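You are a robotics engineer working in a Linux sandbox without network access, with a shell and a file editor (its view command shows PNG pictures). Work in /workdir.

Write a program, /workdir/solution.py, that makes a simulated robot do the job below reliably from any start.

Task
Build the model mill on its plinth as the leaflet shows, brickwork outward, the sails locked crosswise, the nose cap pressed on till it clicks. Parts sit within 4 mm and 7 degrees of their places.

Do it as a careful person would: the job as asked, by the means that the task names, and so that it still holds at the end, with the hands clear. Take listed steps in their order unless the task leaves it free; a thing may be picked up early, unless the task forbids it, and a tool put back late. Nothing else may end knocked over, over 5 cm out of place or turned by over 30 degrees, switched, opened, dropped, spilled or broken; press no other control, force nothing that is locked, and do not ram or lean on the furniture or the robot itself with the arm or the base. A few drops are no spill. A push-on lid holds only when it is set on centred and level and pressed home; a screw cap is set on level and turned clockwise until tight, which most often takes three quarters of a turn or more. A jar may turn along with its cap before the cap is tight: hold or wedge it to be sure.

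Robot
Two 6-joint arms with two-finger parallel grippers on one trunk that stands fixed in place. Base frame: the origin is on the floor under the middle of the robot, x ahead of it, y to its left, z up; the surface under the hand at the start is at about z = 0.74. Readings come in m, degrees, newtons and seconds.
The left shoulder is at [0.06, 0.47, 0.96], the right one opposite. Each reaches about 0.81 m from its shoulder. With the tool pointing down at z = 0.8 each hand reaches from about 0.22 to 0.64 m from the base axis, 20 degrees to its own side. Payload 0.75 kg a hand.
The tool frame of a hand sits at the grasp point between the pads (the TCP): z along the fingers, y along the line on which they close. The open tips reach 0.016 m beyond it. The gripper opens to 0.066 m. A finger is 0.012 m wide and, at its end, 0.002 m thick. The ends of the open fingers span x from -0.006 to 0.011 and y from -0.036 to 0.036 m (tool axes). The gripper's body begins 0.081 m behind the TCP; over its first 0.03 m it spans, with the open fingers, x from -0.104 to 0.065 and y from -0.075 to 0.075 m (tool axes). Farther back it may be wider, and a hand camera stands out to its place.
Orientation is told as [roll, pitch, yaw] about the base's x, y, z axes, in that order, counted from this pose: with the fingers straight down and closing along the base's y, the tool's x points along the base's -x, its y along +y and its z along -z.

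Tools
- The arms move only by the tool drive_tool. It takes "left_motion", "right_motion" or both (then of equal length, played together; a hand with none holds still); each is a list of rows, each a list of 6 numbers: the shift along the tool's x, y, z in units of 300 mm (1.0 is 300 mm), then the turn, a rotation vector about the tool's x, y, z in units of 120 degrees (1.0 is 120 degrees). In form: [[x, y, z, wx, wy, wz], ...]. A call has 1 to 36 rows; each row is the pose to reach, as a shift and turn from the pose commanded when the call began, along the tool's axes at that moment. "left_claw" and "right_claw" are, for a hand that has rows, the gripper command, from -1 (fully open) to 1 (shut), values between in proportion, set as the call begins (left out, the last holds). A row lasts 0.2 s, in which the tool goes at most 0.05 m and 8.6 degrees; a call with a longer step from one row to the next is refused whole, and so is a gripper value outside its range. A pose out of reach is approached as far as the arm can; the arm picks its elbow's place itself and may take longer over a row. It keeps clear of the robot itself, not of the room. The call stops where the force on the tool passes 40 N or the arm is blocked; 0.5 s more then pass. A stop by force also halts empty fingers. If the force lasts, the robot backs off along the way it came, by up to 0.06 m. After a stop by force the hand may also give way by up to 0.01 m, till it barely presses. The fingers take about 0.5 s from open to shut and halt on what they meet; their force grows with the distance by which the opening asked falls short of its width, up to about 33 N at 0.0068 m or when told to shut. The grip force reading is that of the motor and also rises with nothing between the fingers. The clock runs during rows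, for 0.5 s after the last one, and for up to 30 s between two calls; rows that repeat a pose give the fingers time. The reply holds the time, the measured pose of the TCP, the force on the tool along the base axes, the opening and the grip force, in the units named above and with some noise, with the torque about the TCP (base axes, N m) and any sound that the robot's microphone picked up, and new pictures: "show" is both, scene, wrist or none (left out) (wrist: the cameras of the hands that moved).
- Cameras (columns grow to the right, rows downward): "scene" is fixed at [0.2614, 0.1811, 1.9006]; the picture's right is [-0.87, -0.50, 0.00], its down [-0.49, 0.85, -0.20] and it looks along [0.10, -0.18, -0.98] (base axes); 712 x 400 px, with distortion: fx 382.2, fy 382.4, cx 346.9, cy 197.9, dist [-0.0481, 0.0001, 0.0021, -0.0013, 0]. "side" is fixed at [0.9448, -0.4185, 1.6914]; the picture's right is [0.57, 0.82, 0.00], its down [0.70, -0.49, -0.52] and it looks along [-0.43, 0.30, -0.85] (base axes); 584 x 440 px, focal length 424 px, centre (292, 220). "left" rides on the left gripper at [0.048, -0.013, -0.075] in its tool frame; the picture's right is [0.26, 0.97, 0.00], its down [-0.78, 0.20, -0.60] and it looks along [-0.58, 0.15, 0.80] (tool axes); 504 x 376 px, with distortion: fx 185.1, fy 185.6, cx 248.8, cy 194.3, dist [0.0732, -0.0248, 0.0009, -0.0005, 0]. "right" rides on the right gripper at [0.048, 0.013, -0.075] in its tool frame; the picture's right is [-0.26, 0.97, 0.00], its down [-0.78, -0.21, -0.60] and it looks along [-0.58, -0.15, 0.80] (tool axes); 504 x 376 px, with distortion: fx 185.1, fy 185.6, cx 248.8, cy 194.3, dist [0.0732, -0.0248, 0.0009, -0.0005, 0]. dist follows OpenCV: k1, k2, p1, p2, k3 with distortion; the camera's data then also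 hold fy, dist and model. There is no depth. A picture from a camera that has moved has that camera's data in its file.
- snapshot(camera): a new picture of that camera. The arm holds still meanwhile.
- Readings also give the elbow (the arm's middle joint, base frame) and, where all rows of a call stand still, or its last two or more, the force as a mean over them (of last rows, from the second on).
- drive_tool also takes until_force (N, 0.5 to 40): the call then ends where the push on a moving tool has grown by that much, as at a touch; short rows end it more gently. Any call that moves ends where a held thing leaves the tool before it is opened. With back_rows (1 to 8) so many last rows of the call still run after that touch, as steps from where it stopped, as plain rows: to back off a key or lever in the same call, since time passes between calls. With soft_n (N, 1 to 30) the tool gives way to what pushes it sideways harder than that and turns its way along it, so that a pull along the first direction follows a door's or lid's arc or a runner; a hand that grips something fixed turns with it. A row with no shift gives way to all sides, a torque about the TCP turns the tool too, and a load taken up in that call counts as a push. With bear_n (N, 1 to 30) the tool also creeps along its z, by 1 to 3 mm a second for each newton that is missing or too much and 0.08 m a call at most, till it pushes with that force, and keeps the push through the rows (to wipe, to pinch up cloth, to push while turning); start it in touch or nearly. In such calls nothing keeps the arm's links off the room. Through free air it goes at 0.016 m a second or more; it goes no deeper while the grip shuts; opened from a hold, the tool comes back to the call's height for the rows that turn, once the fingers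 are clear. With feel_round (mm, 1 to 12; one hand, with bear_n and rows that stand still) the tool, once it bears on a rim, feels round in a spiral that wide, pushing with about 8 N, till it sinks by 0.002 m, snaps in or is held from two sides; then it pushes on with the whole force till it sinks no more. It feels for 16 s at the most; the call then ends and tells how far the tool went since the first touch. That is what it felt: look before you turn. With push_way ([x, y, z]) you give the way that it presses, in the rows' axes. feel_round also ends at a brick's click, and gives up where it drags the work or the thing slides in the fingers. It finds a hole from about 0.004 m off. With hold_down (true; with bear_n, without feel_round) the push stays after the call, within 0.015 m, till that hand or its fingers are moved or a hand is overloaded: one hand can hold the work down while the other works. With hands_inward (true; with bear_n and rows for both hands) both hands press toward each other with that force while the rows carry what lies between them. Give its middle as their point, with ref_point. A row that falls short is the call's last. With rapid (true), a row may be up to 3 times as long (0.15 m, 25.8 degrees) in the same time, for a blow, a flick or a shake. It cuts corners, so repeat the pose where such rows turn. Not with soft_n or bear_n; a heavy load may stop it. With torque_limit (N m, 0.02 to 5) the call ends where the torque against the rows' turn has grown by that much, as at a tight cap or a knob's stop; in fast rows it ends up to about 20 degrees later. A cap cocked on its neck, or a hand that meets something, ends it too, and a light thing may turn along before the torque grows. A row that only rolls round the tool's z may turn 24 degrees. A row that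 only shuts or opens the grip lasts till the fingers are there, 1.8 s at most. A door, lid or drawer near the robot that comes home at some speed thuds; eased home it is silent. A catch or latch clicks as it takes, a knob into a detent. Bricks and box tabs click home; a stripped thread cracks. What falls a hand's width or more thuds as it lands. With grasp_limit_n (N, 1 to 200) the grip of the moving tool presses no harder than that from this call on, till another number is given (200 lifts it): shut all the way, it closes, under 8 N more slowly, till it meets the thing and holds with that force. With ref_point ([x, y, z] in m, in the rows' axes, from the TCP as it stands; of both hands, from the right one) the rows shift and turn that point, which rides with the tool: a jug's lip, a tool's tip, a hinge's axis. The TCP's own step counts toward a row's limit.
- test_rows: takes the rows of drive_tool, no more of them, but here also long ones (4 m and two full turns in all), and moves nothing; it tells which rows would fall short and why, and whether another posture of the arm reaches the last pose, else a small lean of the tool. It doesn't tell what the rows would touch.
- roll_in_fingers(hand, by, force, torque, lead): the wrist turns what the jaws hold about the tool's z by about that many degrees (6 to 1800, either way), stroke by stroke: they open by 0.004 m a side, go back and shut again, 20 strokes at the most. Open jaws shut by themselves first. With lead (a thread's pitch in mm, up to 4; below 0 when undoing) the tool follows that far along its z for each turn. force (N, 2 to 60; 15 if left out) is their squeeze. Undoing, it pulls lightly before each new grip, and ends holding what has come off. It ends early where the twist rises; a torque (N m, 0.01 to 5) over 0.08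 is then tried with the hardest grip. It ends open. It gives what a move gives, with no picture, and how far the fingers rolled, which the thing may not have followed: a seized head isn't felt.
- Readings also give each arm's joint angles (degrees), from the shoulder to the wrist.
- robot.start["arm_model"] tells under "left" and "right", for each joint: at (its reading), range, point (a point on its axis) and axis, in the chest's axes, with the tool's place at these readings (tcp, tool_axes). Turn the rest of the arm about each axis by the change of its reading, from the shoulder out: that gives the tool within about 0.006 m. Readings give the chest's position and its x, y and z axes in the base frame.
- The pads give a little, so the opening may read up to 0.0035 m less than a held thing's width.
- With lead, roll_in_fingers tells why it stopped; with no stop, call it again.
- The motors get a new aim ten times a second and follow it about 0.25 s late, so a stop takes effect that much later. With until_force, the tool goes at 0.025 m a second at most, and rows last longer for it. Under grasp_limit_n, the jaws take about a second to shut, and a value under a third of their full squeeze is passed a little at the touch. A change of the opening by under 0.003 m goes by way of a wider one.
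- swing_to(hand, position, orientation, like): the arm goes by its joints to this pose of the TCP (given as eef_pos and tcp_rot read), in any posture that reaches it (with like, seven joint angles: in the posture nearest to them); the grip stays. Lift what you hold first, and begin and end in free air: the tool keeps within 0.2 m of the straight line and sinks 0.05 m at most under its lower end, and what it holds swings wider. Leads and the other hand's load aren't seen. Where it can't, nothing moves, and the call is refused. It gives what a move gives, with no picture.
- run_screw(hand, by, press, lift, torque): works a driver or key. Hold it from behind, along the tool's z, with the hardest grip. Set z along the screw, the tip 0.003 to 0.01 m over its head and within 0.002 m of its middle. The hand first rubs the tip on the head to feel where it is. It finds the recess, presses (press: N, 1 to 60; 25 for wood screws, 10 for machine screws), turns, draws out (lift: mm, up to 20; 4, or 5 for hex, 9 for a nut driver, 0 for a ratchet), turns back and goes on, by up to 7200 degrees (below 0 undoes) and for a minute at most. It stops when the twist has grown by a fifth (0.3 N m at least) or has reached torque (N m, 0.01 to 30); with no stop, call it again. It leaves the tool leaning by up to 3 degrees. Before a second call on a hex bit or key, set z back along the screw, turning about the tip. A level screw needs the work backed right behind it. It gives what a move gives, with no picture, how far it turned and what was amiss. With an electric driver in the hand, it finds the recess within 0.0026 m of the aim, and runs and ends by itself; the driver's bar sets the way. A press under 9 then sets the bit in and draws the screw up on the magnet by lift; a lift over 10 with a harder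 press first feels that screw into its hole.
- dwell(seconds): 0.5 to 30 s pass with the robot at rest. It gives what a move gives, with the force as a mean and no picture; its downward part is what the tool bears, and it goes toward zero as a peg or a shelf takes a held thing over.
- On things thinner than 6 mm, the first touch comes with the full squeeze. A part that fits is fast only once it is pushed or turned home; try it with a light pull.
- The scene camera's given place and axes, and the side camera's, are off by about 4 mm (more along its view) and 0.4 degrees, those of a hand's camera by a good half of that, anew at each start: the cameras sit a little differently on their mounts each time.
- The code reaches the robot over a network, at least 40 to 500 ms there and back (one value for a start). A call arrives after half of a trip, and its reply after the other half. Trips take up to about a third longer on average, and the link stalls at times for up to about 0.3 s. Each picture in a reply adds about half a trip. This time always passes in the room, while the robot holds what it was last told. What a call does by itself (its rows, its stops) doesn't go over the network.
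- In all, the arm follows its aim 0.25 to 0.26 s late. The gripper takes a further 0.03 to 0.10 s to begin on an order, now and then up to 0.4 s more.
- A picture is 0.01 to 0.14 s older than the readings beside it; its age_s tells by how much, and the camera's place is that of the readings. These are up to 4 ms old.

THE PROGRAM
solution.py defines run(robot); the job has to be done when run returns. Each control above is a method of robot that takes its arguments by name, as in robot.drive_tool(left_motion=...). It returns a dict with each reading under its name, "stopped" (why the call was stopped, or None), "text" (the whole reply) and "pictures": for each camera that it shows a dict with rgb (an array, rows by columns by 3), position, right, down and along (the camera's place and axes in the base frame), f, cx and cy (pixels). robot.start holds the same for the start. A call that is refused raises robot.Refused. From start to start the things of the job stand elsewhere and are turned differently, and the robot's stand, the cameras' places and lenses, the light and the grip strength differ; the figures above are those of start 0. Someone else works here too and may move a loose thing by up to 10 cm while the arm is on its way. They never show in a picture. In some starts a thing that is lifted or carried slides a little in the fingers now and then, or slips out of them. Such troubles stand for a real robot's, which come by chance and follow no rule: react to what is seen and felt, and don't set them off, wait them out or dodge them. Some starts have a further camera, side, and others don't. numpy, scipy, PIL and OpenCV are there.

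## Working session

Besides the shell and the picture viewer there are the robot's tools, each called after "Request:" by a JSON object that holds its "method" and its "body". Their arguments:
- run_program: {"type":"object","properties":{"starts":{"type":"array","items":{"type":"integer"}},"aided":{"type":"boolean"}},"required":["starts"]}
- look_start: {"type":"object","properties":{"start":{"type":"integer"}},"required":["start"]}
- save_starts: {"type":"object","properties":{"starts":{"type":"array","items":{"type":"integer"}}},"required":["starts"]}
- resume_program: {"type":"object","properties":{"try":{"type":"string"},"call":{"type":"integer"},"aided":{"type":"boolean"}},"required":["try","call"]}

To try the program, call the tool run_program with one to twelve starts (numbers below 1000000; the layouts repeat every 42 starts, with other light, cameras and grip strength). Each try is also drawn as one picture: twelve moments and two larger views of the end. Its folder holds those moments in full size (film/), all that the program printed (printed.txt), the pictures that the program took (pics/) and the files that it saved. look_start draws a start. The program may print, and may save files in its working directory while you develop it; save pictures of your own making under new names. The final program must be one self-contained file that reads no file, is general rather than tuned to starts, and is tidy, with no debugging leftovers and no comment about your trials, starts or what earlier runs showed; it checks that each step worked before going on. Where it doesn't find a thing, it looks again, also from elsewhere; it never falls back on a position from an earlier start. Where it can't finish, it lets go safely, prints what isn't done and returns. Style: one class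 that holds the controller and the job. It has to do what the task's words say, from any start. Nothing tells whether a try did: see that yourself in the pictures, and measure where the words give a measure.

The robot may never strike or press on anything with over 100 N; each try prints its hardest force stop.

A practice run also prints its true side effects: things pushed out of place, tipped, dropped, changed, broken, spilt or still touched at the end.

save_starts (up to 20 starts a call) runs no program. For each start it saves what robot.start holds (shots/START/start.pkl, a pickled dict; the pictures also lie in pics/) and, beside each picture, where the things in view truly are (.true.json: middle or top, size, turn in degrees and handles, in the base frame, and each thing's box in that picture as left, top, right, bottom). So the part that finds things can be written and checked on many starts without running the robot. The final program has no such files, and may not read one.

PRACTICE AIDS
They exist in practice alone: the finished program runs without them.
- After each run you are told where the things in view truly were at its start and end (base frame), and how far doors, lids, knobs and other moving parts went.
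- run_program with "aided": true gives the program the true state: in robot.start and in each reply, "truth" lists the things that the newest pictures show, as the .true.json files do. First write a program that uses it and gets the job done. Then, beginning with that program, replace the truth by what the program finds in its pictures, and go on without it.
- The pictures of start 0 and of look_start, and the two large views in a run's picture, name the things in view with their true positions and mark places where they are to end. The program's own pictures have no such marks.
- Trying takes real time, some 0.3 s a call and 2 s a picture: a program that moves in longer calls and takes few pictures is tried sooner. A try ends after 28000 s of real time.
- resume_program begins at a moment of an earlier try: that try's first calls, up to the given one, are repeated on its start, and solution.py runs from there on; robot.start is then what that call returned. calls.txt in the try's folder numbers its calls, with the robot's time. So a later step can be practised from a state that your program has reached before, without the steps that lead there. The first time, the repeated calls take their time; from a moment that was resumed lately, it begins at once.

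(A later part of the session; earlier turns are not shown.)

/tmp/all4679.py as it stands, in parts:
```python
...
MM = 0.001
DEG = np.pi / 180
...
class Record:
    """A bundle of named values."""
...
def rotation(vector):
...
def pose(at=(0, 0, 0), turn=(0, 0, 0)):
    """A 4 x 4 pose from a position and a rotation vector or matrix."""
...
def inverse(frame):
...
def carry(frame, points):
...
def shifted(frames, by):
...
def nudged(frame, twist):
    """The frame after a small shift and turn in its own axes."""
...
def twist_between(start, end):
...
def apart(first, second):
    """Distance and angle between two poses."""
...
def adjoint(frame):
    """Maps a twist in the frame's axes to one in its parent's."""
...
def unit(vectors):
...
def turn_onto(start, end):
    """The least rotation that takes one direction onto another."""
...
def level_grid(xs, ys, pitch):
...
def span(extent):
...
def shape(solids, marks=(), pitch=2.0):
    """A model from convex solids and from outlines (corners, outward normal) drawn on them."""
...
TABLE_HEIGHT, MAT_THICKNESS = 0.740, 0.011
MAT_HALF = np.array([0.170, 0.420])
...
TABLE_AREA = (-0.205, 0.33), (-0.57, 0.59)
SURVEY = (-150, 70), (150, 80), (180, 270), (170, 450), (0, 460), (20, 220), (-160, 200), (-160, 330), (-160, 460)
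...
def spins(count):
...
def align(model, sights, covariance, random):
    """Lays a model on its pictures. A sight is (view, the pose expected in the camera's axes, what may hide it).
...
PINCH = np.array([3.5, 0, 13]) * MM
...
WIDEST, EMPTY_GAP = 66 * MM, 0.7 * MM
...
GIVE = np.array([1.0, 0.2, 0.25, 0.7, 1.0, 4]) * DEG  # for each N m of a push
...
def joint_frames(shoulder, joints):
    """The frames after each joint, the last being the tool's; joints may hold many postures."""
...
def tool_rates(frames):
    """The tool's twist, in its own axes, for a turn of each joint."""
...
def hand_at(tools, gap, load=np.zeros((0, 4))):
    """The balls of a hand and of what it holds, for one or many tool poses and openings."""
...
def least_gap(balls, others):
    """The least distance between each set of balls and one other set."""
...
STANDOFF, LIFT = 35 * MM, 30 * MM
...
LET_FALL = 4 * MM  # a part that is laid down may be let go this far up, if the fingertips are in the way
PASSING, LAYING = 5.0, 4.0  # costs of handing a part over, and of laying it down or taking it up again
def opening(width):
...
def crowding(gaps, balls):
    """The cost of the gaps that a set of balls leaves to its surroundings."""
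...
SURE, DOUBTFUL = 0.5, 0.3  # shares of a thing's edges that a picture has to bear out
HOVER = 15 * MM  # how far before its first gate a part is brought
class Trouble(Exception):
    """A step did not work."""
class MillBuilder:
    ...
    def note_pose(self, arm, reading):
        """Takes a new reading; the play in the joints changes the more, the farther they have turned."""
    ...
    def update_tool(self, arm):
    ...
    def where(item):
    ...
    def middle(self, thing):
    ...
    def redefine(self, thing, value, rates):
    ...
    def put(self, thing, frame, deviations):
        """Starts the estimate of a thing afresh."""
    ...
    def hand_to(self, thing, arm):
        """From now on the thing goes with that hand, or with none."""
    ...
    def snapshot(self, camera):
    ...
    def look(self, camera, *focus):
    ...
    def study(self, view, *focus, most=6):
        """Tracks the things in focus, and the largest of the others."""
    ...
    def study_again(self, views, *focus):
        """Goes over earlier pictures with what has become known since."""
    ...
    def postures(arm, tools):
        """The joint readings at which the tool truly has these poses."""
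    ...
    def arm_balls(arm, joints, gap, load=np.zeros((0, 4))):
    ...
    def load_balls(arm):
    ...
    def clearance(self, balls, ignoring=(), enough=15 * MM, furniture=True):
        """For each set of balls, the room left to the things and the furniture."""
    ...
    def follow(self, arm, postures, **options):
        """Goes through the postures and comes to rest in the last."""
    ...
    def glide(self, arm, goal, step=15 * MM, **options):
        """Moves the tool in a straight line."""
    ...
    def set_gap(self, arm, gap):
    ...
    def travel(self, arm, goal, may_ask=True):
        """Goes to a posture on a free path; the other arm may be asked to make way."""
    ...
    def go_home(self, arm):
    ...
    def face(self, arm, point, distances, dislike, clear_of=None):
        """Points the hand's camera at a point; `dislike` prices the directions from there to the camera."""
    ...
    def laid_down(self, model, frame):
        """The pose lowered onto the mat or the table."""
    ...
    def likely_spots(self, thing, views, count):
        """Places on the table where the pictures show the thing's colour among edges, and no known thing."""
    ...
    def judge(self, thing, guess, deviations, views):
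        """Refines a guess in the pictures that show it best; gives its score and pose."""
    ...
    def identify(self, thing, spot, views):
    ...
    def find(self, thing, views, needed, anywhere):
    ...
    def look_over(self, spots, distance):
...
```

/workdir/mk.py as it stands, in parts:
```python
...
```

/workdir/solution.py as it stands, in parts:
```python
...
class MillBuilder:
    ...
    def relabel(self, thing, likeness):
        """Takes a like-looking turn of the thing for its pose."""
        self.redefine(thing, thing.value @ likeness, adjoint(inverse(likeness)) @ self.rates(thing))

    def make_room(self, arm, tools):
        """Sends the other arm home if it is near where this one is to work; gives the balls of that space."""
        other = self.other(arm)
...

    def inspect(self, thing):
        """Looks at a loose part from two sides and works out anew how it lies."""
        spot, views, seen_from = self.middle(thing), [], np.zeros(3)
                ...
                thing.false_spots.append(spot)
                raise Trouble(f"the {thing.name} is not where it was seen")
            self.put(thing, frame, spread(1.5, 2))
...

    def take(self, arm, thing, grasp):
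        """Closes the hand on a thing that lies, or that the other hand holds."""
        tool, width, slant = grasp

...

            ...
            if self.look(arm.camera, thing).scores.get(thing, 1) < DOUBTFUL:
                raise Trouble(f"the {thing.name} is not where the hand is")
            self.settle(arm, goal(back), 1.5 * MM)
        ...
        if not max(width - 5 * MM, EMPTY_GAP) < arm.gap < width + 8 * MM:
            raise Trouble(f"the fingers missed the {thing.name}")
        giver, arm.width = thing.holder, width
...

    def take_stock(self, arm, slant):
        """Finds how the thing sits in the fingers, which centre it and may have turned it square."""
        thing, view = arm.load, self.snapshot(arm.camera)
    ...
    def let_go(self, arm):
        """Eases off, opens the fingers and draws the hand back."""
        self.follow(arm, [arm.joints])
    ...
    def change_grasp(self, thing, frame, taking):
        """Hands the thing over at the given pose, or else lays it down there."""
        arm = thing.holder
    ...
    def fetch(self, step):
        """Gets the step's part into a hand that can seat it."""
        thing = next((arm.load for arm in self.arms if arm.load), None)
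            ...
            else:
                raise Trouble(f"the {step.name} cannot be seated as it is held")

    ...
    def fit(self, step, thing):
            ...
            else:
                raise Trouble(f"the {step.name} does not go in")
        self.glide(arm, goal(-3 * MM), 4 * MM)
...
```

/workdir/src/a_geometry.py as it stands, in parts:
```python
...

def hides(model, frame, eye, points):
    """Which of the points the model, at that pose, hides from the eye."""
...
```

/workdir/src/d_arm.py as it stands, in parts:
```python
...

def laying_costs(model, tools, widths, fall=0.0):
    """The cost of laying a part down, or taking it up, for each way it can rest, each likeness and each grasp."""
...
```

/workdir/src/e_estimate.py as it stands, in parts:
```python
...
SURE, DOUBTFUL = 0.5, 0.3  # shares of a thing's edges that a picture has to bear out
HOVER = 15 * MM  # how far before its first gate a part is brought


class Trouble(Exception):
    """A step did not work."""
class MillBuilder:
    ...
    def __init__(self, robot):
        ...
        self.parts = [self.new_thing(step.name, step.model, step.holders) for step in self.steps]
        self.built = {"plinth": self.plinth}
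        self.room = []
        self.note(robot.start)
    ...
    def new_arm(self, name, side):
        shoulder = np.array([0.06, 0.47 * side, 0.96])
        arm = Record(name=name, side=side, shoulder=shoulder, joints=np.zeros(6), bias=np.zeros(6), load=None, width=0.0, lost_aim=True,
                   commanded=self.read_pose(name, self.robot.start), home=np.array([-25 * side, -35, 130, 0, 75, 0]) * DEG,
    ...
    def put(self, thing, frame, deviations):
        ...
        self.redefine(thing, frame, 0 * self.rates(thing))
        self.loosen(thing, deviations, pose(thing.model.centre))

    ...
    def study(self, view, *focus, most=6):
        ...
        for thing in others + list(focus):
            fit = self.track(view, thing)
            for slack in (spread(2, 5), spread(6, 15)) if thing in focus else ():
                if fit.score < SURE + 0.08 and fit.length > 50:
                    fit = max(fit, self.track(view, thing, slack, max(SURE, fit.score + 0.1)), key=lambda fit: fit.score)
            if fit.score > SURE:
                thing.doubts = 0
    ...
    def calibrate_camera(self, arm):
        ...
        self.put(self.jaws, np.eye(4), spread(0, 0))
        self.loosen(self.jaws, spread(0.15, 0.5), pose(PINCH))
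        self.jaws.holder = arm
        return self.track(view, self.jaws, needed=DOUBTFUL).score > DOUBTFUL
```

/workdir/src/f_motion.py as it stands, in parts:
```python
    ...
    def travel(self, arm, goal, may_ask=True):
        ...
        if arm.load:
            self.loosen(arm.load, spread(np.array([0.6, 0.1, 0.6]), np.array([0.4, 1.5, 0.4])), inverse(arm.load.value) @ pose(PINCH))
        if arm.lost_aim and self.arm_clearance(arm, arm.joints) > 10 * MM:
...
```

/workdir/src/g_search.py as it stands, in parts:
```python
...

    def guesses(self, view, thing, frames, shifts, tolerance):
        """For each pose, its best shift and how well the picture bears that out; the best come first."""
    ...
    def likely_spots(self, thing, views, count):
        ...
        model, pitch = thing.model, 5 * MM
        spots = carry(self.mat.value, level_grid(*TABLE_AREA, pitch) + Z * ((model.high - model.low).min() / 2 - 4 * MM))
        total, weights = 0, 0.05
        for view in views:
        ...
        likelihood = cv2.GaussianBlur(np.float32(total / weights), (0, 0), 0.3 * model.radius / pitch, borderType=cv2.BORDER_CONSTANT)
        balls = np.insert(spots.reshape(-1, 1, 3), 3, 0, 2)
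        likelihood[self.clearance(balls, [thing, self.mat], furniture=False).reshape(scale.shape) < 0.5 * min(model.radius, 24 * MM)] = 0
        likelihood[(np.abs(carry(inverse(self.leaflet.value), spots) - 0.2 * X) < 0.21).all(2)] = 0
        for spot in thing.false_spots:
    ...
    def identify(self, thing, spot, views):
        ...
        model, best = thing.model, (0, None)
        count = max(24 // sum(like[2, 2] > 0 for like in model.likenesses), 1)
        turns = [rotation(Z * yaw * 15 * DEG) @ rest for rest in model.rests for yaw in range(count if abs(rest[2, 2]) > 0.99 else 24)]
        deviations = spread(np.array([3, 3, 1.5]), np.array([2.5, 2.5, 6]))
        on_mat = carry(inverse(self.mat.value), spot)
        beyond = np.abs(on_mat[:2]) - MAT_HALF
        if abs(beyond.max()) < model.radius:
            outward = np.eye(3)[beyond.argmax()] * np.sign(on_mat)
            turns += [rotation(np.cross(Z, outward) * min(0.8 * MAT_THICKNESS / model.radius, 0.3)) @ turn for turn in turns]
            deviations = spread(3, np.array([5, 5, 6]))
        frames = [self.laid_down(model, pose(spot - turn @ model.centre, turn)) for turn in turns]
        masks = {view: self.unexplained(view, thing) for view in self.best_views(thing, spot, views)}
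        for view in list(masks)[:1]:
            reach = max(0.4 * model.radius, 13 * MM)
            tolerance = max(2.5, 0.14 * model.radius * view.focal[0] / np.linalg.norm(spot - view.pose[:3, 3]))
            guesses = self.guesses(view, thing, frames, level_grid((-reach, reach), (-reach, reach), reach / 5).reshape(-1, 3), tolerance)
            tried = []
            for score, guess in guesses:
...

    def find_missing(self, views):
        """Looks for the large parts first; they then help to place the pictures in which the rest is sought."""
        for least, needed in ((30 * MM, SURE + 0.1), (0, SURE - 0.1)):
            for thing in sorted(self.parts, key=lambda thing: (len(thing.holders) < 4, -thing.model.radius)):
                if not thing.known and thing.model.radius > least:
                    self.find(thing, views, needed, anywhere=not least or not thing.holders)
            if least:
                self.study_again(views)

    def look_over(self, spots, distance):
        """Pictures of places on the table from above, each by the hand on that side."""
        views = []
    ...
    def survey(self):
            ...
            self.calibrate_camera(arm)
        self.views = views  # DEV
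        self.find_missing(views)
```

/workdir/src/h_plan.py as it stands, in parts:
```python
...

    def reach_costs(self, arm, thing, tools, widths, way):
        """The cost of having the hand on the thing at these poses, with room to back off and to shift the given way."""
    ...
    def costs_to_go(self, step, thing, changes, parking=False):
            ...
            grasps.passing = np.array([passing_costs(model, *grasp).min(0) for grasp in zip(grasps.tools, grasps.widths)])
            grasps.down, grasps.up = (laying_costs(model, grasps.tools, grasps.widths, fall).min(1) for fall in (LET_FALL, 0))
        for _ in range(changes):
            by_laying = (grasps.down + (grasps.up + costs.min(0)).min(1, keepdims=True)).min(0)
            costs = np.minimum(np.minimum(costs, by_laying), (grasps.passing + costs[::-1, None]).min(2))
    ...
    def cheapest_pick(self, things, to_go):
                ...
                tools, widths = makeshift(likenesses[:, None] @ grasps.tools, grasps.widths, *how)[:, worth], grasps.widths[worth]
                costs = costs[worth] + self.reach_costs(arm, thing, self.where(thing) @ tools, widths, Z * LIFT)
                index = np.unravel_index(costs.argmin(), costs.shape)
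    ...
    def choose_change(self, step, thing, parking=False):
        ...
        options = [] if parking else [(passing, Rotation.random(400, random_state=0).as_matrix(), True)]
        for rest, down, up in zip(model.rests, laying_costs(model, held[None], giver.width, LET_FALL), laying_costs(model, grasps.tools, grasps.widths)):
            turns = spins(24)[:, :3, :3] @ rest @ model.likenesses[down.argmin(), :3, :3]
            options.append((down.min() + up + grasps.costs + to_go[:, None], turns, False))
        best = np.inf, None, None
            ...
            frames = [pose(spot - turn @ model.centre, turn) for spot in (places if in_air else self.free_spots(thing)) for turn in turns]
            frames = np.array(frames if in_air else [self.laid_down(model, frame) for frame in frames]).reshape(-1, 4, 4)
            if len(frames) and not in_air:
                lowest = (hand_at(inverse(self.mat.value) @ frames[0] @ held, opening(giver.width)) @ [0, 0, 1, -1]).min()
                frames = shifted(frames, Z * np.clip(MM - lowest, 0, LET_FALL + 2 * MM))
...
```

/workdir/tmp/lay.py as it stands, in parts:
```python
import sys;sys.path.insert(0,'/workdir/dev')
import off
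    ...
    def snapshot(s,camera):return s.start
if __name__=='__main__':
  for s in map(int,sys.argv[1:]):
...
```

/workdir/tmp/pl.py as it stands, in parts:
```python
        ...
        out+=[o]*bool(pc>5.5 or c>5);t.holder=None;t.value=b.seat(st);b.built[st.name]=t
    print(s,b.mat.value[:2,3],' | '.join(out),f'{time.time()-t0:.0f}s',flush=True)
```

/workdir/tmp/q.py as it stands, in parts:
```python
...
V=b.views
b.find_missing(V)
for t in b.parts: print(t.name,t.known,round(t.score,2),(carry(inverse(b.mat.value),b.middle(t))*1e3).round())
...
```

View /workdir/tmp/a.png

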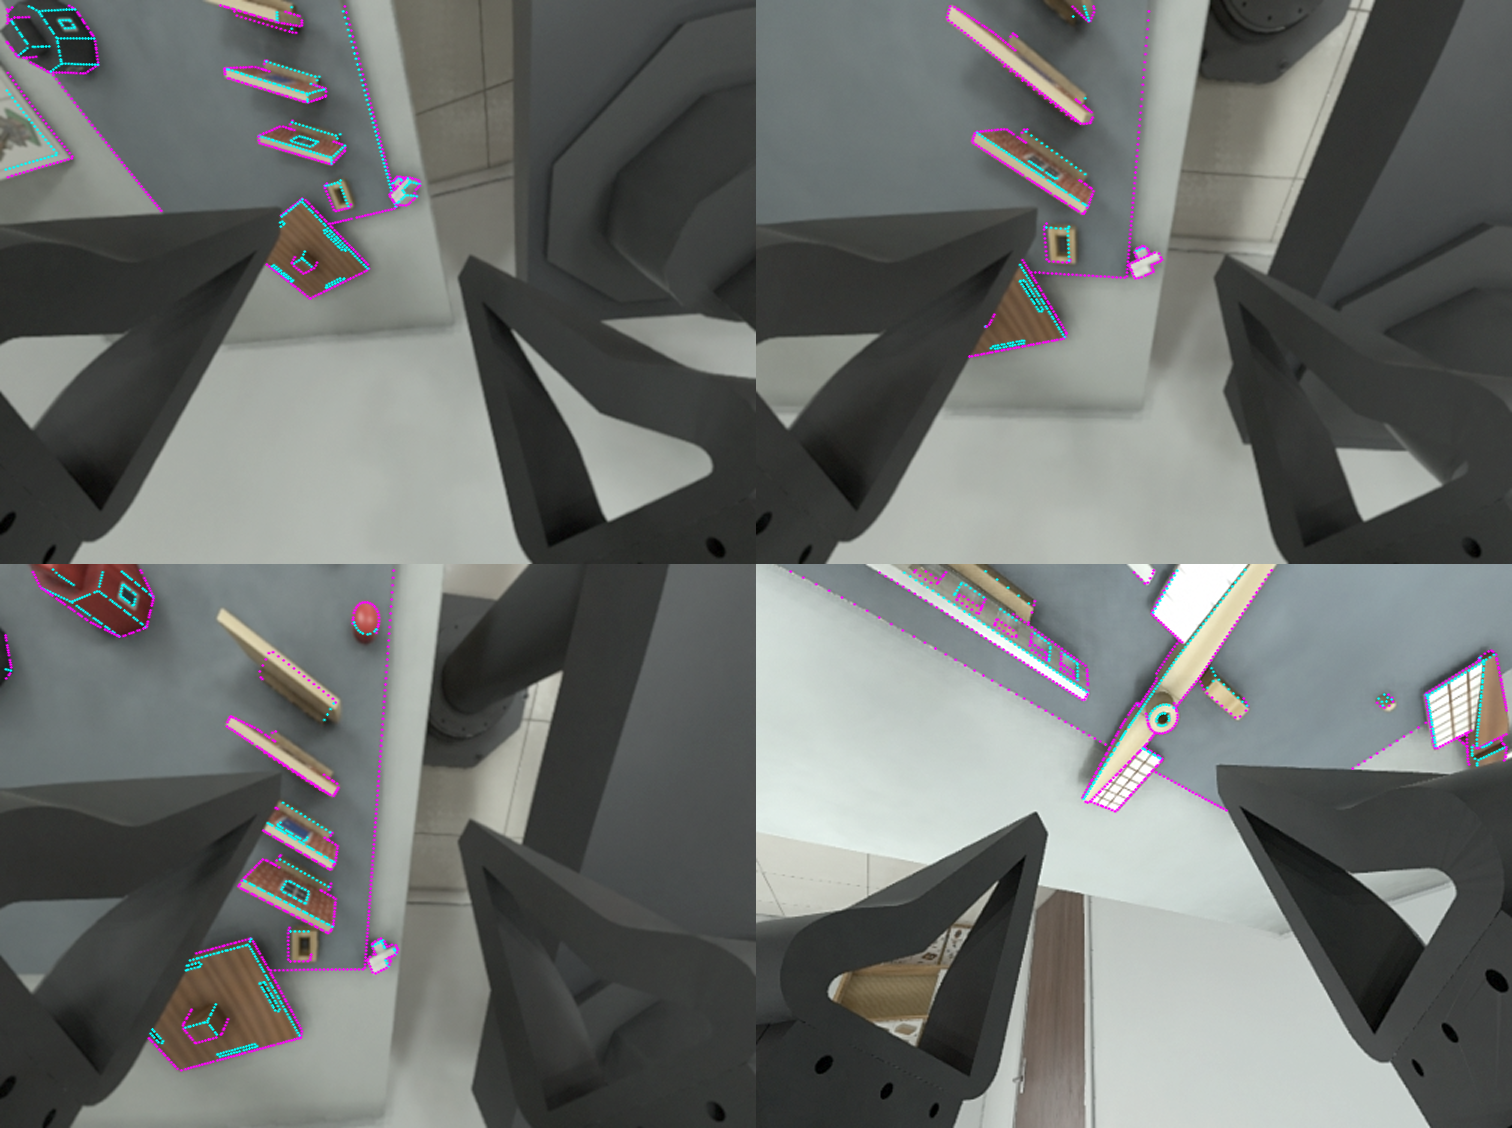

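```bash
cd /workdir; rm -f state00*.pkl state01*.pkl; cp -r src tmp/src_ctx4; cat > tmp/e1.py <<'E'
import sys;sys.path.insert(0,'/workdir')
from ed import *
sub('''HOVER = 15 * MM  # how far before its first gate a part is brought
''','''HOVER = 15 * MM  # how far before its first gate a part is brought
SLACKS = spread(0.05, 0.05), spread(2, 5), spread(6, 15)  # how far a thing may have strayed since it was last seen
SLIDING = np.array([1, 0.15, 1, 0.2, 1, 0.2])  # how freely a held thing shifts along, and turns about, the tool's axes
''')
method('loosen','''
    def loosen(self, item, deviations):
        """Admits that the item may have changed by so much."""
        self.covariance[item.rows, item.rows] += np.diag(np.square(deviations))

    @staticmethod
    def straying(thing, slack):
        """The covariance of a thing's twist if it strays about its middle, or slides in the fingers."""
        about = inverse(thing.value) @ pose(PINCH) if thing.holder else pose(thing.model.centre)
        factor = adjoint(about) * slack * (SLIDING if thing.holder else 1)
        return factor @ factor.T

    def unsettle(self, thing, slack):
        self.covariance[thing.rows, thing.rows] += self.straying(thing, slack)
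''')
sub('self.loosen(thing, deviations, pose(thing.model.centre))','self.unsettle(thing, deviations)')
sub('''        self.loosen(self.jaws, spread(0.15, 0.5), pose(PINCH))
        self.jaws.holder = arm
''','''        self.jaws.holder = arm
        self.unsettle(self.jaws, spread(0.15, 0.5) / SLIDING)
''')
sub('self.loosen(arm.load, spread(np.array([0.6, 0.1, 0.6]), np.array([0.4, 1.5, 0.4])), inverse(arm.load.value) @ pose(PINCH))','self.unsettle(arm.load, spread(0.6, 1.5))')
method('track','''
    def track(self, view, thing, slacks=SLACKS[:1], needed=SURE):
        """Corrects the estimate by what the picture shows of one thing, if it bears the thing out."""
        sight = self.sight(view, self.where(thing), thing)
        rates = self.rates(thing) - adjoint(inverse(sight[1])) @ self.rates(view.camera)
        best = None
        for slack in slacks:
            expected = rates @ self.covariance @ rates.T + self.straying(thing, slack)
            fit = align(thing.model, [sight], expected, self.random)
            if not best or fit.score > best.score + 0.1:
                best = Record(**vars(fit), slack=slack, expected=expected)
            if best.score > SURE + 0.25 or best.length < 50:
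                break
        if best.score > needed:
            self.unsettle(thing, best.slack * (thing is not self.mat))
            prior = np.linalg.inv(best.expected)
            gain = self.covariance @ rates.T @ prior
            change = gain @ twist_between(np.eye(4), best.move)
            self.covariance -= gain @ (best.expected - np.linalg.inv(prior + best.information)) @ gain.T
            self.covariance = (self.covariance + self.covariance.T) / 2
            for item in self.unknowns:
                item.value = (nudged if item.value.ndim == 2 else np.add)(item.value, change[item.rows])
            for arm in self.arms:
                self.update_tool(arm)
            view.pose = self.where(view.camera)
        return best
''')
sub('''            fit = self.track(view, thing)
            for slack in (spread(2, 5), spread(6, 15)) if thing in focus else ():
                if fit.score < SURE + 0.08 and fit.length > 50:
                    fit = max(fit, self.track(view, thing, slack, max(SURE, fit.score + 0.1)), key=lambda fit: fit.score)
''','''            fit = self.track(view, thing, SLACKS if thing in focus else SLACKS[:1])
''')
sub('load=None, width=0.0, lost_aim=True,','load=None, width=0.0, lost_aim=True, way_back=None,')
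method('find_missing','''
    def find_missing(self, views):
        """Looks for the large parts first; they then help to place the pictures in which the rest is sought."""
        for thing in sorted(self.parts, key=lambda thing: (len(thing.holders) < 4, -thing.model.radius)):
            if not thing.known and thing.model.radius > 30 * MM:
                self.find(thing, views, SURE + 0.1, anywhere=len(thing.holders) < 4)
        self.study_again(views)
        for thing in sorted(self.parts, key=lambda thing: -thing.model.radius):
            if not thing.known:
                self.find(thing, views, SURE - 0.1, anywhere=True)
''')
method('settle','''
    def settle(self, arm, goal, within, lenient=np.zeros(3)):
        """Brings the tool to a pose through free air, learning by how much each joint misses its aim.
        A miss counts less along the lenient direction."""
        for _ in range(4):
            miss = carry(goal, PINCH) - carry(arm.tool, PINCH)
            if np.linalg.norm(miss - 0.7 * lenient * (miss @ lenient)) < within and apart(arm.tool, goal)[1] < within / 0.05:
                break
            self.glide(arm, goal)
            arm.bias = np.clip(arm.bias + 0.2 * (self.postures(arm, goal) - arm.joints), -DEG, DEG)
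''')
method('laying_costs','''
def laying_costs(model, tools, widths, letting_go):
    """The cost of laying a part down, or taking it up, for each way it can rest, each likeness and each grasp;
    and which way is up then in the part's axes, for a part may be let go at a tilt from which it falls back."""
    tools = model.likenesses[:, None] @ tools
    balls, backward = hand_at(tools, opening(widths)), -tools[..., :3, 2]
    tilts = np.arange(0, 71 if letting_go else 21, 10)[:, None, None, None] * DEG
    lowest = min(rest[2] @ model.balance - (model.corners @ rest[2]).min() for rest in model.rests)
    results = []
    for up in np.array(model.rests)[:, 2]:
        ups = unit(up * np.cos(tilts) + unit(backward - up * (backward @ up)[..., None]) * np.sin(tilts))
        floors = (ups @ model.corners.T).min(-1)
        heights = ups @ model.balance - floors
        falls_back = np.logical_and.accumulate(np.diff(heights, axis=0) > 0)[1:] | (tilts[:-2, ..., 0] == 0)
        gaps = np.sum(balls[..., :3] * ups[..., None, :], -1) - balls[..., 3] - floors[..., None]
        costs = LAYING + heights[0] / lowest + (heights - heights[0]) / (5 * MM) - np.sum(backward * ups, -1)
        costs = np.where(falls_back, (costs + crowding(gaps + 2 * MM + LET_FALL * letting_go, balls))[:-2], np.inf)
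        results.append((costs.min(0), np.take_along_axis(ups, costs.argmin(0)[None, ..., None], 0)[0]))
    return map(np.array, zip(*results))
''')
sub('grasps.down, grasps.up = (laying_costs(model, grasps.tools, grasps.widths, fall).min(1) for fall in (LET_FALL, 0))',
    'grasps.down, grasps.up = (next(laying_costs(model, grasps.tools, grasps.widths, down)) for down in (True, False))')
sub('by_laying = (grasps.down + (grasps.up + costs.min(0)).min(1, keepdims=True)).min(0)','by_laying = (grasps.down.min(1) + (grasps.up.min(1) + costs.min(0)).min(1, keepdims=True)).min(0)')
sub('''        for rest, down, up in zip(model.rests, laying_costs(model, held[None], giver.width, LET_FALL), laying_costs(model, grasps.tools, grasps.widths)):
            turns = spins(24)[:, :3, :3] @ rest @ model.likenesses[down.argmin(), :3, :3]
''','''        for rest, up, down, tilted in zip(model.rests, grasps.up, *laying_costs(model, held[None], giver.width, True)):
            turns = spins(24)[:, :3, :3] @ rest @ turn_onto(tilted[down.argmin(), 0], rest[2]) @ model.likenesses[down.argmin(), :3, :3]
''')
sub('''costs = costs[worth] + self.reach_costs(arm, thing, self.where(thing) @ tools, widths, Z * LIFT)''','''costs = costs[worth] + self.reach_costs(arm, thing, self.where(thing) @ tools, widths, self.way_out(thing))''')
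sub('''    def reach_costs(self''','''    def way_out(self, thing):
        """The shift that frees a part from where it lies, or from a seat in which it sits amiss."""
        for step in self.steps:
            if step.model is thing.model and step.base in self.built:
                x, y, z = carry(inverse(self.seat(step)), self.middle(thing)) - thing.model.centre
                if np.hypot(x, y) < 6 * MM and -5 * MM < z < thing.model.gates[0]:
                    return self.seat(step)[:3, 2] * (thing.model.gates[0] + HOVER - z)
        return Z * LIFT

    def reach_costs(self''')
sub('''        self.views = views  # DEV
        self.find_missing(views)''','''        self.views = views  # DEV
        self.find_missing(views)

    def search(self, thing):
        """Looks for a lost part: at likely spots, then all over the table, from where it last was outward."""
        for arm in self.arms:
            self.go_home(arm)
            if not arm.load:
                self.set_gap(arm, WIDEST)
        last = np.r_[self.middle(thing)[:2], self.mat.value[2, 3]]
        views = [self.look(camera) for camera in self.cameras]
        everywhere = carry(self.mat.value, np.array([(x, y * side, 0) for x, y in SURVEY for side in (1, -1)]) * MM)
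        for spots in [*self.likely_spots(thing, views, 3), last], everywhere:
            for spot in sorted(spots, key=lambda spot: np.linalg.norm(spot - last)):
                views += self.look_over([spot], 0.15)
                self.find(thing, views, SURE + 0.05, anywhere=True)
                if thing.known:
                    return
        self.find(thing, views, SURE - 0.15, anywhere=True)
        if not thing.known:
            raise Trouble(f"the {thing.name} was not found")''')
E
python3 tmp/e1.py
cat > src/i_job.py <<'E'
    # ------------------------------------------------------------ handling

    def relabel(self, thing, likeness):
        """Takes a like-looking turn of the thing for its pose."""
        self.redefine(thing, thing.value @ likeness, adjoint(inverse(likeness)) @ self.rates(thing))

    def make_room(self, arm, tools):
        """Sends the other arm home if it is near where this one is to work; gives the balls of that space."""
        other = self.other(arm)
        space = self.arm_balls(arm, self.postures(arm, np.array(tools)), WIDEST, self.load_balls(arm)).reshape(-1, 4)
        if not least_gap(self.arm_balls(other, other.joints, other.gap), space) > 20 * MM:
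            self.go_home(other)
        return space

    def inspect(self, thing):
        """Looks at a loose part from two sides and works out anew how it lies."""
        spot, views, seen_from = self.middle(thing), [], np.zeros(3)
        distances = np.array([0.06, 0.1, 0.15]) + thing.model.radius
        for arm in sorted(self.arms * 2, key=lambda arm: np.linalg.norm(arm.shoulder - spot)):
            if len(views) < 2 and self.face(arm, spot, distances, lambda ways: 8 * (ways[:, 2] - 0.75) ** 2 + 6 * (ways @ seen_from) ** 2):
                views.append(self.look(arm.camera))
                seen_from = unit(views[-1].pose[:3, 3] - spot)
        if views:
            score, frame = max(self.judge(thing, thing.value, spread(2, 4), views), self.identify(thing, spot, views), key=lambda choice: choice[0])
            self.inspected = score, views, thing.value  # DEV
            if score < SURE - 0.05:
                thing.known = False
                thing.false_spots.append(spot)
                raise Trouble(f"the {thing.name} is not where it was seen")
            self.put(thing, frame, spread(1.5, 2))
            self.study_again(views, thing)

    def take(self, arm, thing, grasp):
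        """Closes the hand on a thing that lies, or that the other hand holds."""
        tool, arm.width, slant = grasp
        giver, way_out = thing.holder, self.way_out(thing)

        def goal(back):
            return self.where(thing) @ tool @ pose(-Z * back)

        if not giver:
            self.make_room(arm, [goal(0), goal(STANDOFF)])
        self.set_gap(arm, opening(arm.width))
        self.travel(arm, self.postures(arm, goal(STANDOFF)))
        arm.way_back, planned = arm.tool, goal(0)
        for back, within in ((STANDOFF / 2, 2 * MM), (0, 2 * MM), (0, 1.2 * MM)):
            score = self.look(arm.camera, thing).scores.get(thing, 1)
            if back and score < SURE - 0.05 or apart(planned, goal(0))[0] > 8 * MM:
                thing.doubts += 1
                raise Trouble(f"the {thing.name} is not where the hand is")
            self.settle(arm, goal(back), within)
        self.set_gap(arm, 0)
        self.gripped = arm.gap  # DEV
        if not max(arm.width - 5 * MM, EMPTY_GAP) < arm.gap < arm.width + 8 * MM:
            thing.doubts += 1
            raise Trouble(f"the fingers missed the {thing.name}")
        self.hand_to(thing, arm)
        arm.way_back = None
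        if giver:
            self.let_go(giver)
        else:
            self.glide(arm, shifted(arm.tool, way_out), 6 * MM)
        self.take_stock(arm, slant)

    def take_stock(self, arm, slant):
        """Finds how the thing sits in the fingers, which centre it and may have turned it square."""
        thing, view = arm.load, self.snapshot(arm.camera)
        self.unsettle(thing, spread(1.2, np.array([2 + abs(slant) / DEG / 4, 3, 2])) / SLIDING)
        if slant:
            squared = pose(PINCH - Z * arm.width * abs(np.sin(slant)) / 2)
            guesses = [squared @ pose(turn=X * slant * share) @ inverse(squared) @ thing.value for share in (0, 0.5, 1)]
            thing.value = max(guesses, key=lambda guess: self.judge(thing, arm.tool @ guess, spread(1.5, 3), [view])[0])
        self.study(view, thing)

    def let_go(self, arm):
        """Eases off, opens the fingers and draws the hand back."""
        self.follow(arm, [arm.joints])
        if arm.load:
            self.hand_to(arm.load, None)
        arm.way_back = arm.tool @ pose(-Z * STANDOFF)
        self.back_off(arm)

    def back_off(self, arm):
        if not arm.load:
            self.set_gap(arm, opening(arm.width))
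        goal, arm.way_back = arm.way_back, None
        self.glide(arm, goal, 8 * MM)

    def change_grasp(self, thing, frame, taking):
        """Hands the thing over at the given pose, or else lays it down there."""
        arm = thing.holder
        goal = frame @ inverse(thing.value)
        self.go_home(self.other(arm))
        self.travel(arm, self.postures(arm, goal if taking else shifted(goal, Z * LIFT)))
        self.look(arm.camera, thing)
        if taking:
            self.take(self.other(arm), thing, (*taking, 0))
        else:
            arm.way_back = arm.tool
            self.glide(arm, frame @ inverse(thing.value), 6 * MM)
            self.let_go(arm)
            self.put(thing, self.laid_down(thing.model, frame), spread(3, 5))

    def in_holder(self, thing):
        return any(np.linalg.norm(carry(self.mat.value @ holder, thing.model.centre) - self.middle(thing)) < 5 * MM for holder in thing.holders)

    def loose_parts(self, step):
        return [thing for thing in self.parts if thing.model is step.model and thing not in self.built.values()]

    def pick_up(self, step, parking=False):
        things = self.loose_parts(step)
        if not any(thing.known for thing in things):
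            self.search(things[0])
        things = [thing for thing in things if thing.known]
        for thing in things:
            if thing.doubts or not self.in_holder(thing):
                self.inspect(thing)
        thing, arm, grasp = self.choose_pick(step, things, parking)
        self.take(arm, thing, grasp)
        return thing

    def fetch(self, step):
        """Gets the step's part into a hand that can seat it."""
        for _ in range(8):
            thing = self.arms[0].load or self.arms[1].load or self.pick_up(step)
            arm = thing.holder
            costs = self.seating_costs(arm, step, thing, inverse(thing.value)[None], arm.width)
            change = self.choose_change(step, thing) if costs.min() > PASSING + 2 else (np.inf,)
            if change[0] + 1 < costs.min():
                self.change_grasp(thing, *change[1:])
            elif np.isfinite(costs.min()):
                self.relabel(thing, inverse(step.model.likenesses[costs.argmin()]))
                return thing
        raise Trouble(f"the {step.name} cannot be seated as it is held")

    def park(self, thing):
        """Lays a held part down where it can be had when its turn comes."""
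        step = self.steps[self.parts.index(thing)]
        with self.with_mill_before(step):
            _, frame, _ = self.choose_change(step, thing, parking=True)
        if frame is None:
            raise Trouble(f"there is no room for the {thing.name}")
        self.change_grasp(thing, frame, None)

    def look_ahead(self, step):
        """Checks on the loose parts that the pictures cast doubt on, and moves those that the mill would hem in."""
        for arm in self.arms:
            if arm.load and arm.load.model is step.model:
                return
            if arm.load:
                self.park(arm.load)
        for later, thing in zip(self.steps, self.parts):
            if thing.known and thing not in self.built.values() and thing.doubts > 2:
                with contextlib.suppress(Trouble):
                    self.inspect(thing)
                if not thing.known:
                    self.search(thing)
            if thing.known and thing.moves_left and self.steps.index(later) > self.steps.index(step):
                if not self.gets_hemmed_in(later, thing):
                    thing.moves_left = 0
                elif self.cheapest_pick([thing], self.costs_to_go(later, thing, 3, parking=True))[1]:
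                    thing.moves_left -= 1
                    self.park(self.pick_up(later, parking=True))

    # ------------------------------------------------------------ the job

    def misfit(self, step, thing):
        """The twist from the seat to the part; a turn about the shaft does not count."""
        seat, frame = self.seat(step), self.where(thing)
        if step.base == "head" and self.on_shaft(step):
            frame = pose(frame[:3, 3], turn_onto(seat[:3, 2], frame[:3, 2]) @ seat[:3, :3])
        return twist_between(seat, frame)

    def on_shaft(self, step):
        return self.seat(step)[2, 2] < 0.5

    def seating(self, step, thing, height, aside=(0, 0)):
        """The tool's pose that holds the part so far before its seat."""
        return self.seat(step) @ pose(np.r_[aside, height]) @ inverse(thing.value)

    def watch(self, step, thing, arms):
        """Looks at the part and at what it is to sit on, either of which may have been nudged."""
        for part in self.built.values():
            self.unsettle(part, spread(0.2, 0.2))
        self.unsettle(thing, spread(0.5, 1.2))
        return [self.look(arm.camera, self.built[step.base], thing) for arm in arms]

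    def pass_gate(self, step, thing, gate, arms):
        """Lines the part up and tries it lightly, again and again until it goes in."""
        arm, seat = thing.holder, self.seat(step)
        rates = seat[:3, :3].T @ arm.tool[:3, :3] @ tool_rates(joint_frames(0, arm.joints))[:3]
        yielding = rates * GIVE @ rates[2]
        skid = np.clip(yielding[:2] / yielding[2], -0.4, 0.4)
        for attempt in range(14):
            aside = self.random.normal(0, 0.08 * MM * attempt, 2) - 1.5 * MM * skid
            if attempt % 3 == 0 or self.on_shaft(step):
                self.settle(arm, self.seating(step, thing, gate + 4 * MM, aside), 2 * MM)
                self.watch(step, thing, arms)
            self.settle(arm, self.seating(step, thing, gate + 2.5 * MM, aside), 0.7 * MM, seat[:3, 2])
            self.report("lined", step, thing)  # DEV
            for depth in (5 * MM, 7.5 * MM):
                self.glide(arm, self.seating(step, thing, gate - depth, aside), 3 * MM)
                self.report("pushed", step, thing)  # DEV
                if self.on_shaft(step):
                    self.watch(step, thing, arms[-1:])
                    self.report("saw", step, thing)  # DEV
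                sunk = gate - self.misfit(step, thing)[2]
                if sunk > 3.5 * MM:
                    return
                if sunk < 1.0 * MM:
                    break
        raise Trouble(f"the {step.name} does not go in")

    def press_home(self, step, thing, arms):
        """Pushes the part on, a little harder each time, until it is seen to be home or, if it clicks, heard."""
        arm, clicks = thing.holder, step is self.steps[-1]
        for depth in (3, 5, 8, 12, 16, 21, 27) if clicks else (2.5, 4, 6):
            reply = self.glide(arm, self.seating(step, thing, -depth * MM), 3 * MM)
            self.report(f"home {depth}", step, thing)  # DEV
            self.follow(arm, [arm.joints])
            self.watch(step, thing, arms[-1:])
            self.report("seen", step, thing)  # DEV
            if "click" in reply["text"] if clicks else self.misfit(step, thing)[2] < 2 * MM:
                return

    def fit(self, step, thing):
        """Seats a held part while the other hand's camera looks on from the side."""
        arm, watcher, gates = thing.holder, self.other(thing.holder), thing.model.gates
        hover, home = (self.seating(step, thing, height) for height in (gates[0] + HOVER, 0))
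        space = self.make_room(arm, [hover, home, home @ pose(-Z * STANDOFF)])
        self.travel(arm, self.postures(arm, hover))
        arm.way_back, across = arm.tool, arm.tool[:3, 1]
        self.set_gap(watcher, WIDEST)
        watching = self.face(watcher, carry(self.seat(step), Z * gates[0]), np.array([0.07, 0.1, 0.15]) + thing.model.radius,
                             lambda ways: 8 * (ways[:, 2] - 0.4) ** 2 - 3 * np.abs(ways @ across), space)
        arms = [arm] + [watcher] * watching
        self.watch(step, thing, arms)
        for gate in gates:
            self.pass_gate(step, thing, gate, arms)
        self.press_home(step, thing, arms)
        self.let_go(arm)
        self.unsettle(thing, spread(1, 1))
        seen = max(view.scores.get(thing, 0) for view in self.watch(step, thing, arms)) > SURE
        self.report("left", step, thing)  # DEV
        if not seen or np.linalg.norm((self.misfit(step, thing) / spread(3, 5)).reshape(2, 3), axis=1).max() > 1:
            raise Trouble(f"the {step.name} does not sit in its place")
        self.built[step.name] = thing

    def recover(self, trouble):
        """Draws the hands back from whatever they were at, an empty one first."""
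        print(f"Trying again, as {trouble}.")
        for arm in sorted(self.arms, key=lambda arm: bool(arm.load)):
            with contextlib.suppress(Trouble):
                if arm.way_back is not None:
                    self.back_off(arm)

    def attempt(self, action, tries):
        for _ in range(tries):
            try:
                action()
                return True
            except (Trouble, self.robot.Refused) as trouble:
                self.recover(trouble)
        return False

    def add(self, step):
        self.look_ahead(step)
        self.fit(step, self.fetch(step))

    def build(self):
        if self.attempt(self.survey, 3):
            for step in self.steps:
                if not self.attempt(lambda: self.add(step), 10):
                    break
        for arm in self.arms:
            self.attempt(lambda: self.go_home(arm), 3)
E
python3 - <<'E'
import sys;sys.path.insert(0,'/workdir')
from ed import *
sub('''        self.built = {"plinth": self.plinth}
''','''        for step, thing in zip(self.steps, self.parts):
            thing.moves_left = 3 * (step.base != "plinth" and len(step.holders) < 4)
        self.built = {"plinth": self.plinth}
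''')
E
python3 mk.py devcls exp_first; python3 - <<'E'
import pickle
f=open('/workdir/runs/016_start513/calls.pkl','rb')
for i in range(84):c=pickle.load(f)
print(c[0],c[2].keys());print(c[2]['text'][:900])
E
```

```text
2046 lines
drive_tool dict_keys(['stopped', 'text', 'time', 'left_eef_pos', 'left_tcp_rot', 'left_wrist_force', 'left_torque', 'left_finger_gap', 'left_finger_force', 'left_joint angles', 'left_elbow', 'right_eef_pos', 'right_tcp_rot', 'right_wrist_force', 'right_torque', 'right_finger_gap', 'right_finger_force', 'right_joint angles', 'right_elbow', "left joints allow a turn about the tool's z of", 'chest position', 'chest axes', 'pictures'])
time: 163.3
left_eef_pos: [0.3275, 0.3076, 0.8419]
left_tcp_rot: [-0.3, 28.9, -26.0]
left_wrist_force: [4.0, -2.5, -2.4]
left_torque: [0.06, 0.05, 0.04]
left_finger_gap: 0.0048
left_finger_force: 22.4
left_joint angles: [29.9, 24.5, 0.0, 105.3, 2.2, 79.2, 2.9]
left_elbow: [0.2155, 0.3814, 1.2089]
right_eef_pos: [0.2508, -0.3818, 1.0179]
right_tcp_rot: [10.0, -0.6, -61.0]
right_wrist_force: [-0.5, 1.3, -0.4]
right_torque: [-0.03, -0.01, -0.07]
right_finger_gap: 0.0661
right_finger_force: 0.1
right_joint angles: [24.6, -35.0, 0.0, 129.9, 0.3, 75.1, 85.5]
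right_elbow: [-0.0511, -0.5216, 1.2387]
left joints allow a turn about the tool's z of: [170.0, -170.0]
chest position: [0.0, 0.0001, 0.96]
chest axes: [[1.0, 0.0, 0.0], [0.0, 1.0, 0.0], [0.0, 0.0, 1.0]]
```

```bash
cd /workdir; cat > tmp/e1.py <<'E'
import sys;sys.path.insert(0,'/workdir')
from ed import *
sub('''def hides(model''','''def top_of(model, frame, points, ceiling):
    """The height of the model over each point's place, leaving out what hangs above the ceiling."""
    planes = model.planes @ inverse(frame)
    slopes = np.where(np.abs(planes[..., 2]) < 1e-6, 1e-6, planes[..., 2])
    heights = -(np.tensordot(points[:, :2], planes[..., :2], (1, 2)) + planes[..., 3]) / slopes
    top, bottom = np.where(slopes > 0, heights, np.inf).min(2), np.where(slopes < 0, heights, -np.inf).max(2)
    return np.where(np.minimum(top, ceiling) > bottom, top, -np.inf).max(1)


def hides(model''')
method('laid_down','''
    def ground(self, points, but, ceiling=np.inf):
        """The height of the table, or of what is on it, at the places of the points."""
        heights = np.full(len(points), self.mat.value[2, 3] - MAT_THICKNESS)
        for thing in self.things():
            if thing not in (but, self.leaflet) and not thing.holder:
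                near = np.linalg.norm((points - self.middle(thing))[:, :2], axis=1) < thing.model.radius
                if near.any():
                    heights[near] = np.maximum(heights[near], top_of(thing.model, thing.value, points[near], ceiling))
        return heights

    def come_to_rest(self, thing, frame):
        """The pose that the thing would sink and tip into."""
        model = thing.model
        ceiling = carry(frame, model.corners)[:, 2].max()
        for most in (0.3, 0.3, 0.2, 0.1, 0.03):
            points, balance = carry(frame, np.vstack([model.corners, model.skin])), carry(frame, model.balance)
            slopes = level_grid((-most, most), (-most, most), most / 4).reshape(-1, 3)
            lifts = (self.ground(points, thing, ceiling) - slopes @ (points - balance).T).max(1)
            best = np.argmin(lifts + 0.2 * MM * np.linalg.norm(slopes, axis=1))
            frame = pose(balance + Z * lifts[best], np.cross(slopes[best], Z)) @ shifted(frame, -balance)
        return frame

    def ways_to_lie(self, thing, spot, reach):
        """Poses that the thing may have within reach of a spot."""
        model = thing.model
        count = max(24 // sum(like[2, 2] > 0 for like in model.likenesses), 1)
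        around = spot + level_grid(*[span(2 * model.radius + reach)] * 2, 4 * MM).reshape(-1, 3)
        heights = self.ground(around[np.linalg.norm(around - spot, axis=1) < model.radius + reach / 2], thing)
        uneven, frames = np.ptp(heights) > 2 * MM, []
        for rest in model.rests:
            for turn in spins(24)[:count if abs(rest[2, 2]) > 0.99 else 24, :3, :3] @ rest:
                frame = pose(spot - turn @ model.centre, turn)
                kept = [shifted(frame, Z * (np.median(heights) - carry(frame, model.corners)[:, 2].min()))]
                for shift in np.array([0 * X, X, -X, Y, -Y]) * 0.6 * reach if uneven else ():
                    new = self.come_to_rest(thing, shifted(frame, shift))
                    if all(np.abs(carry(new - old, model.corners)[:, 2]).max() > 5 * MM for old in kept):
                        kept.append(new)
                frames += kept
        return frames, uneven
''')
sub('''        count = max(24 // sum(like[2, 2] > 0 for like in model.likenesses), 1)
        turns = [rotation(Z * yaw * 15 * DEG) @ rest for rest in model.rests for yaw in range(count if abs(rest[2, 2]) > 0.99 else 24)]
        deviations = spread(np.array([3, 3, 1.5]), np.array([2.5, 2.5, 6]))
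        on_mat = carry(inverse(self.mat.value), spot)
        beyond = np.abs(on_mat[:2]) - MAT_HALF
        if abs(beyond.max()) < model.radius:
            outward = np.eye(3)[beyond.argmax()] * np.sign(on_mat)
            turns += [rotation(np.cross(Z, outward) * min(0.8 * MAT_THICKNESS / model.radius, 0.3)) @ turn for turn in turns]
            deviations = spread(3, np.array([5, 5, 6]))
        frames = [self.laid_down(model, pose(spot - turn @ model.centre, turn)) for turn in turns]
''','''        reach = max(0.4 * model.radius, 13 * MM)
        frames, uneven = self.ways_to_lie(thing, spot, reach)
        deviations = spread(3, np.array([5, 5, 6])) if uneven else spread(np.array([3, 3, 1.5]), np.array([2.5, 2.5, 6]))
''')
sub('''            reach = max(0.4 * model.radius, 13 * MM)
            tolerance''','''            tolerance''')
sub('''        spots = carry(self.mat.value, level_grid(*TABLE_AREA, pitch) + Z * ((model.high - model.low).min() / 2 - 4 * MM))
''','''        spots = carry(self.mat.value, level_grid(*TABLE_AREA, pitch))
        heights = self.ground(spots.reshape(-1, 3), thing).reshape(spots.shape[:2])
        spots[..., 2] = cv2.medianBlur(np.float32(heights), 5) + (model.high - model.low).min() / 2
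''')
sub('''        balls = np.insert(spots.reshape(-1, 1, 3), 3, 0, 2)
        likelihood[self.clearance(balls, [thing, self.mat], furniture=False).reshape(scale.shape) < 0.5 * min(model.radius, 24 * MM)] = 0
''','''        room = self.clearance(np.insert(spots.reshape(-1, 1, 3), 3, 0, 2), [thing, self.mat], furniture=False)
        likelihood[room.reshape(scale.shape) < 0.5 * min(model.radius, 24 * MM)] *= 0.5
''')
sub('''            frames = np.array(frames if in_air else [self.laid_down(model, frame) for frame in frames]).reshape(-1, 4, 4)
            if len(frames) and not in_air:
''','''            frames = np.reshape(frames, (-1, 4, 4))
            if len(frames) and not in_air:
                frames = shifted(frames, -Z * ((model.corners - model.centre) @ turns[0][2]).min())
''')
sub('self.put(thing, self.laid_down(thing.model, frame), spread(3, 5))','self.put(thing, self.come_to_rest(thing, frame), spread(3, 5))')
E
python3 tmp/e1.py
cat > tmp/fake.py <<'E'
import sys;sys.path.insert(0,'/workdir/dev');sys.path.insert(0,'/workdir/tmp')
import off
from off import *
from lay import Still
Still.Refused=type('R',(Exception,),{})
class Fake(MillBuilder):
    out=None
    def follow(s,arm,P,**k):
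        if not np.isfinite(P).all():raise Trouble('reach')
        s.note_pose(arm,joint_frames(arm.shoulder,np.array(P[-1]))[-1]);return {'text':'click'}
    def set_gap(s,arm,g): arm.gap=g if g else arm.width-MM
    def regain_aim(s,a):pass
    def snapshot(s,c):return Record(pose=s.where(c),scores={})
    def study(s,v,*f,**k):v.scores={t:.9 for t in f};return v
    def study_again(s,*a):pass
    def judge(s,t,g,*a):s.j=getattr(s,'j',0)+1e-7;return .9+s.j,g
    def identify(s,*a):return 0,None
    def press_home(s,st,t,arms):s.glide(t.holder,s.seating(st,t,0));s.out+=[f'nowatch {short(st)}']*(len(arms)<2)
    def recover(s,t):s.out.append('!'+str(t).replace('the ',''));sys.stdout=None;super().recover(t);sys.stdout=sys.__stdout__
    def search(s,t):raise Trouble('lost')
    def take(s,arm,t,g):
        if not t.holder and (s.plan_cost[0]>6 or abs(g[2])>.2):s.out.append(f'{short(t)}:{arm.name[0]}{s.plan_cost[0]:.0f}'+(f'sk{g[2]/DEG:.0f}' if g[2] else '')+f'w{g[1]*1e3:.0f}')
        super().take(arm,t,g)
    def change_grasp(s,t,f,tk):s.out.append('PASS' if tk else 'LAY');super().change_grasp(t,f,tk)
    def park(s,t):s.out.append('PARK');super().park(t)
def make(n):
    b=Fake(Still(0));load_state(b,f'tmp/{n}.pkl');b.out=[]
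    for st,t in zip(b.steps,b.parts):t.moves_left=3*(st.base!='plinth' and len(st.holders)<4);t.doubts=0
    for a in b.arms:a.way_back=None;a.width=0;b.follow(a,[a.home])
    return b
if __name__=='__main__':
  for n in sys.argv[1:]:
    b=make(n);t0=time.time()
    for st in b.steps:
        C=[t for t in b.loose_parts(st) if t.known]
        if not C or not b.attempt(lambda:b.add(st),2):
            t=b.arms[0].load or b.arms[1].load
            if t:b.hand_to(t,None);t.known=False
            if not t or t.model is not st.model:t=b.loose_parts(st)[0]
            b.put(t,b.seat(st),spread(0,0));b.built[st.name]=t;b.out+=['FAIL '+short(st)]*bool(C)
    print(n,b.mat.value[:2,3],' '.join(b.out),f'{time.time()-t0:.0f}s',flush=True)
E
(timeout 560 python3 tmp/fake.py sv3 sv31 sv36 sv7 > tmp/o1 2>&1 & timeout 560 python3 tmp/fake.py sv0 sv2 sv10 sv12 > tmp/o2 2>&1; wait); cat tmp/o1 tmp/o2
```

```text
  <lambda> 36 if not C or not b.attempt(lambda:b.add(st),2):
  add 1968 self.fit(step, self.fetch(step))
  fit 1939 self.pass_gate(step, thing, gate, arms)
  pass_gate 1900 self.report("lined", step, thing)  # DEV
AttributeError 'Fake' object has no attribute 'report'
  <lambda> 36 if not C or not b.attempt(lambda:b.add(st),2):
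  add 1968 self.fit(step, self.fetch(step))
  fit 1939 self.pass_gate(step, thing, gate, arms)
  pass_gate 1900 self.report("lined", step, thing)  # DEV
AttributeError 'Fake' object has no attribute 'report'
```

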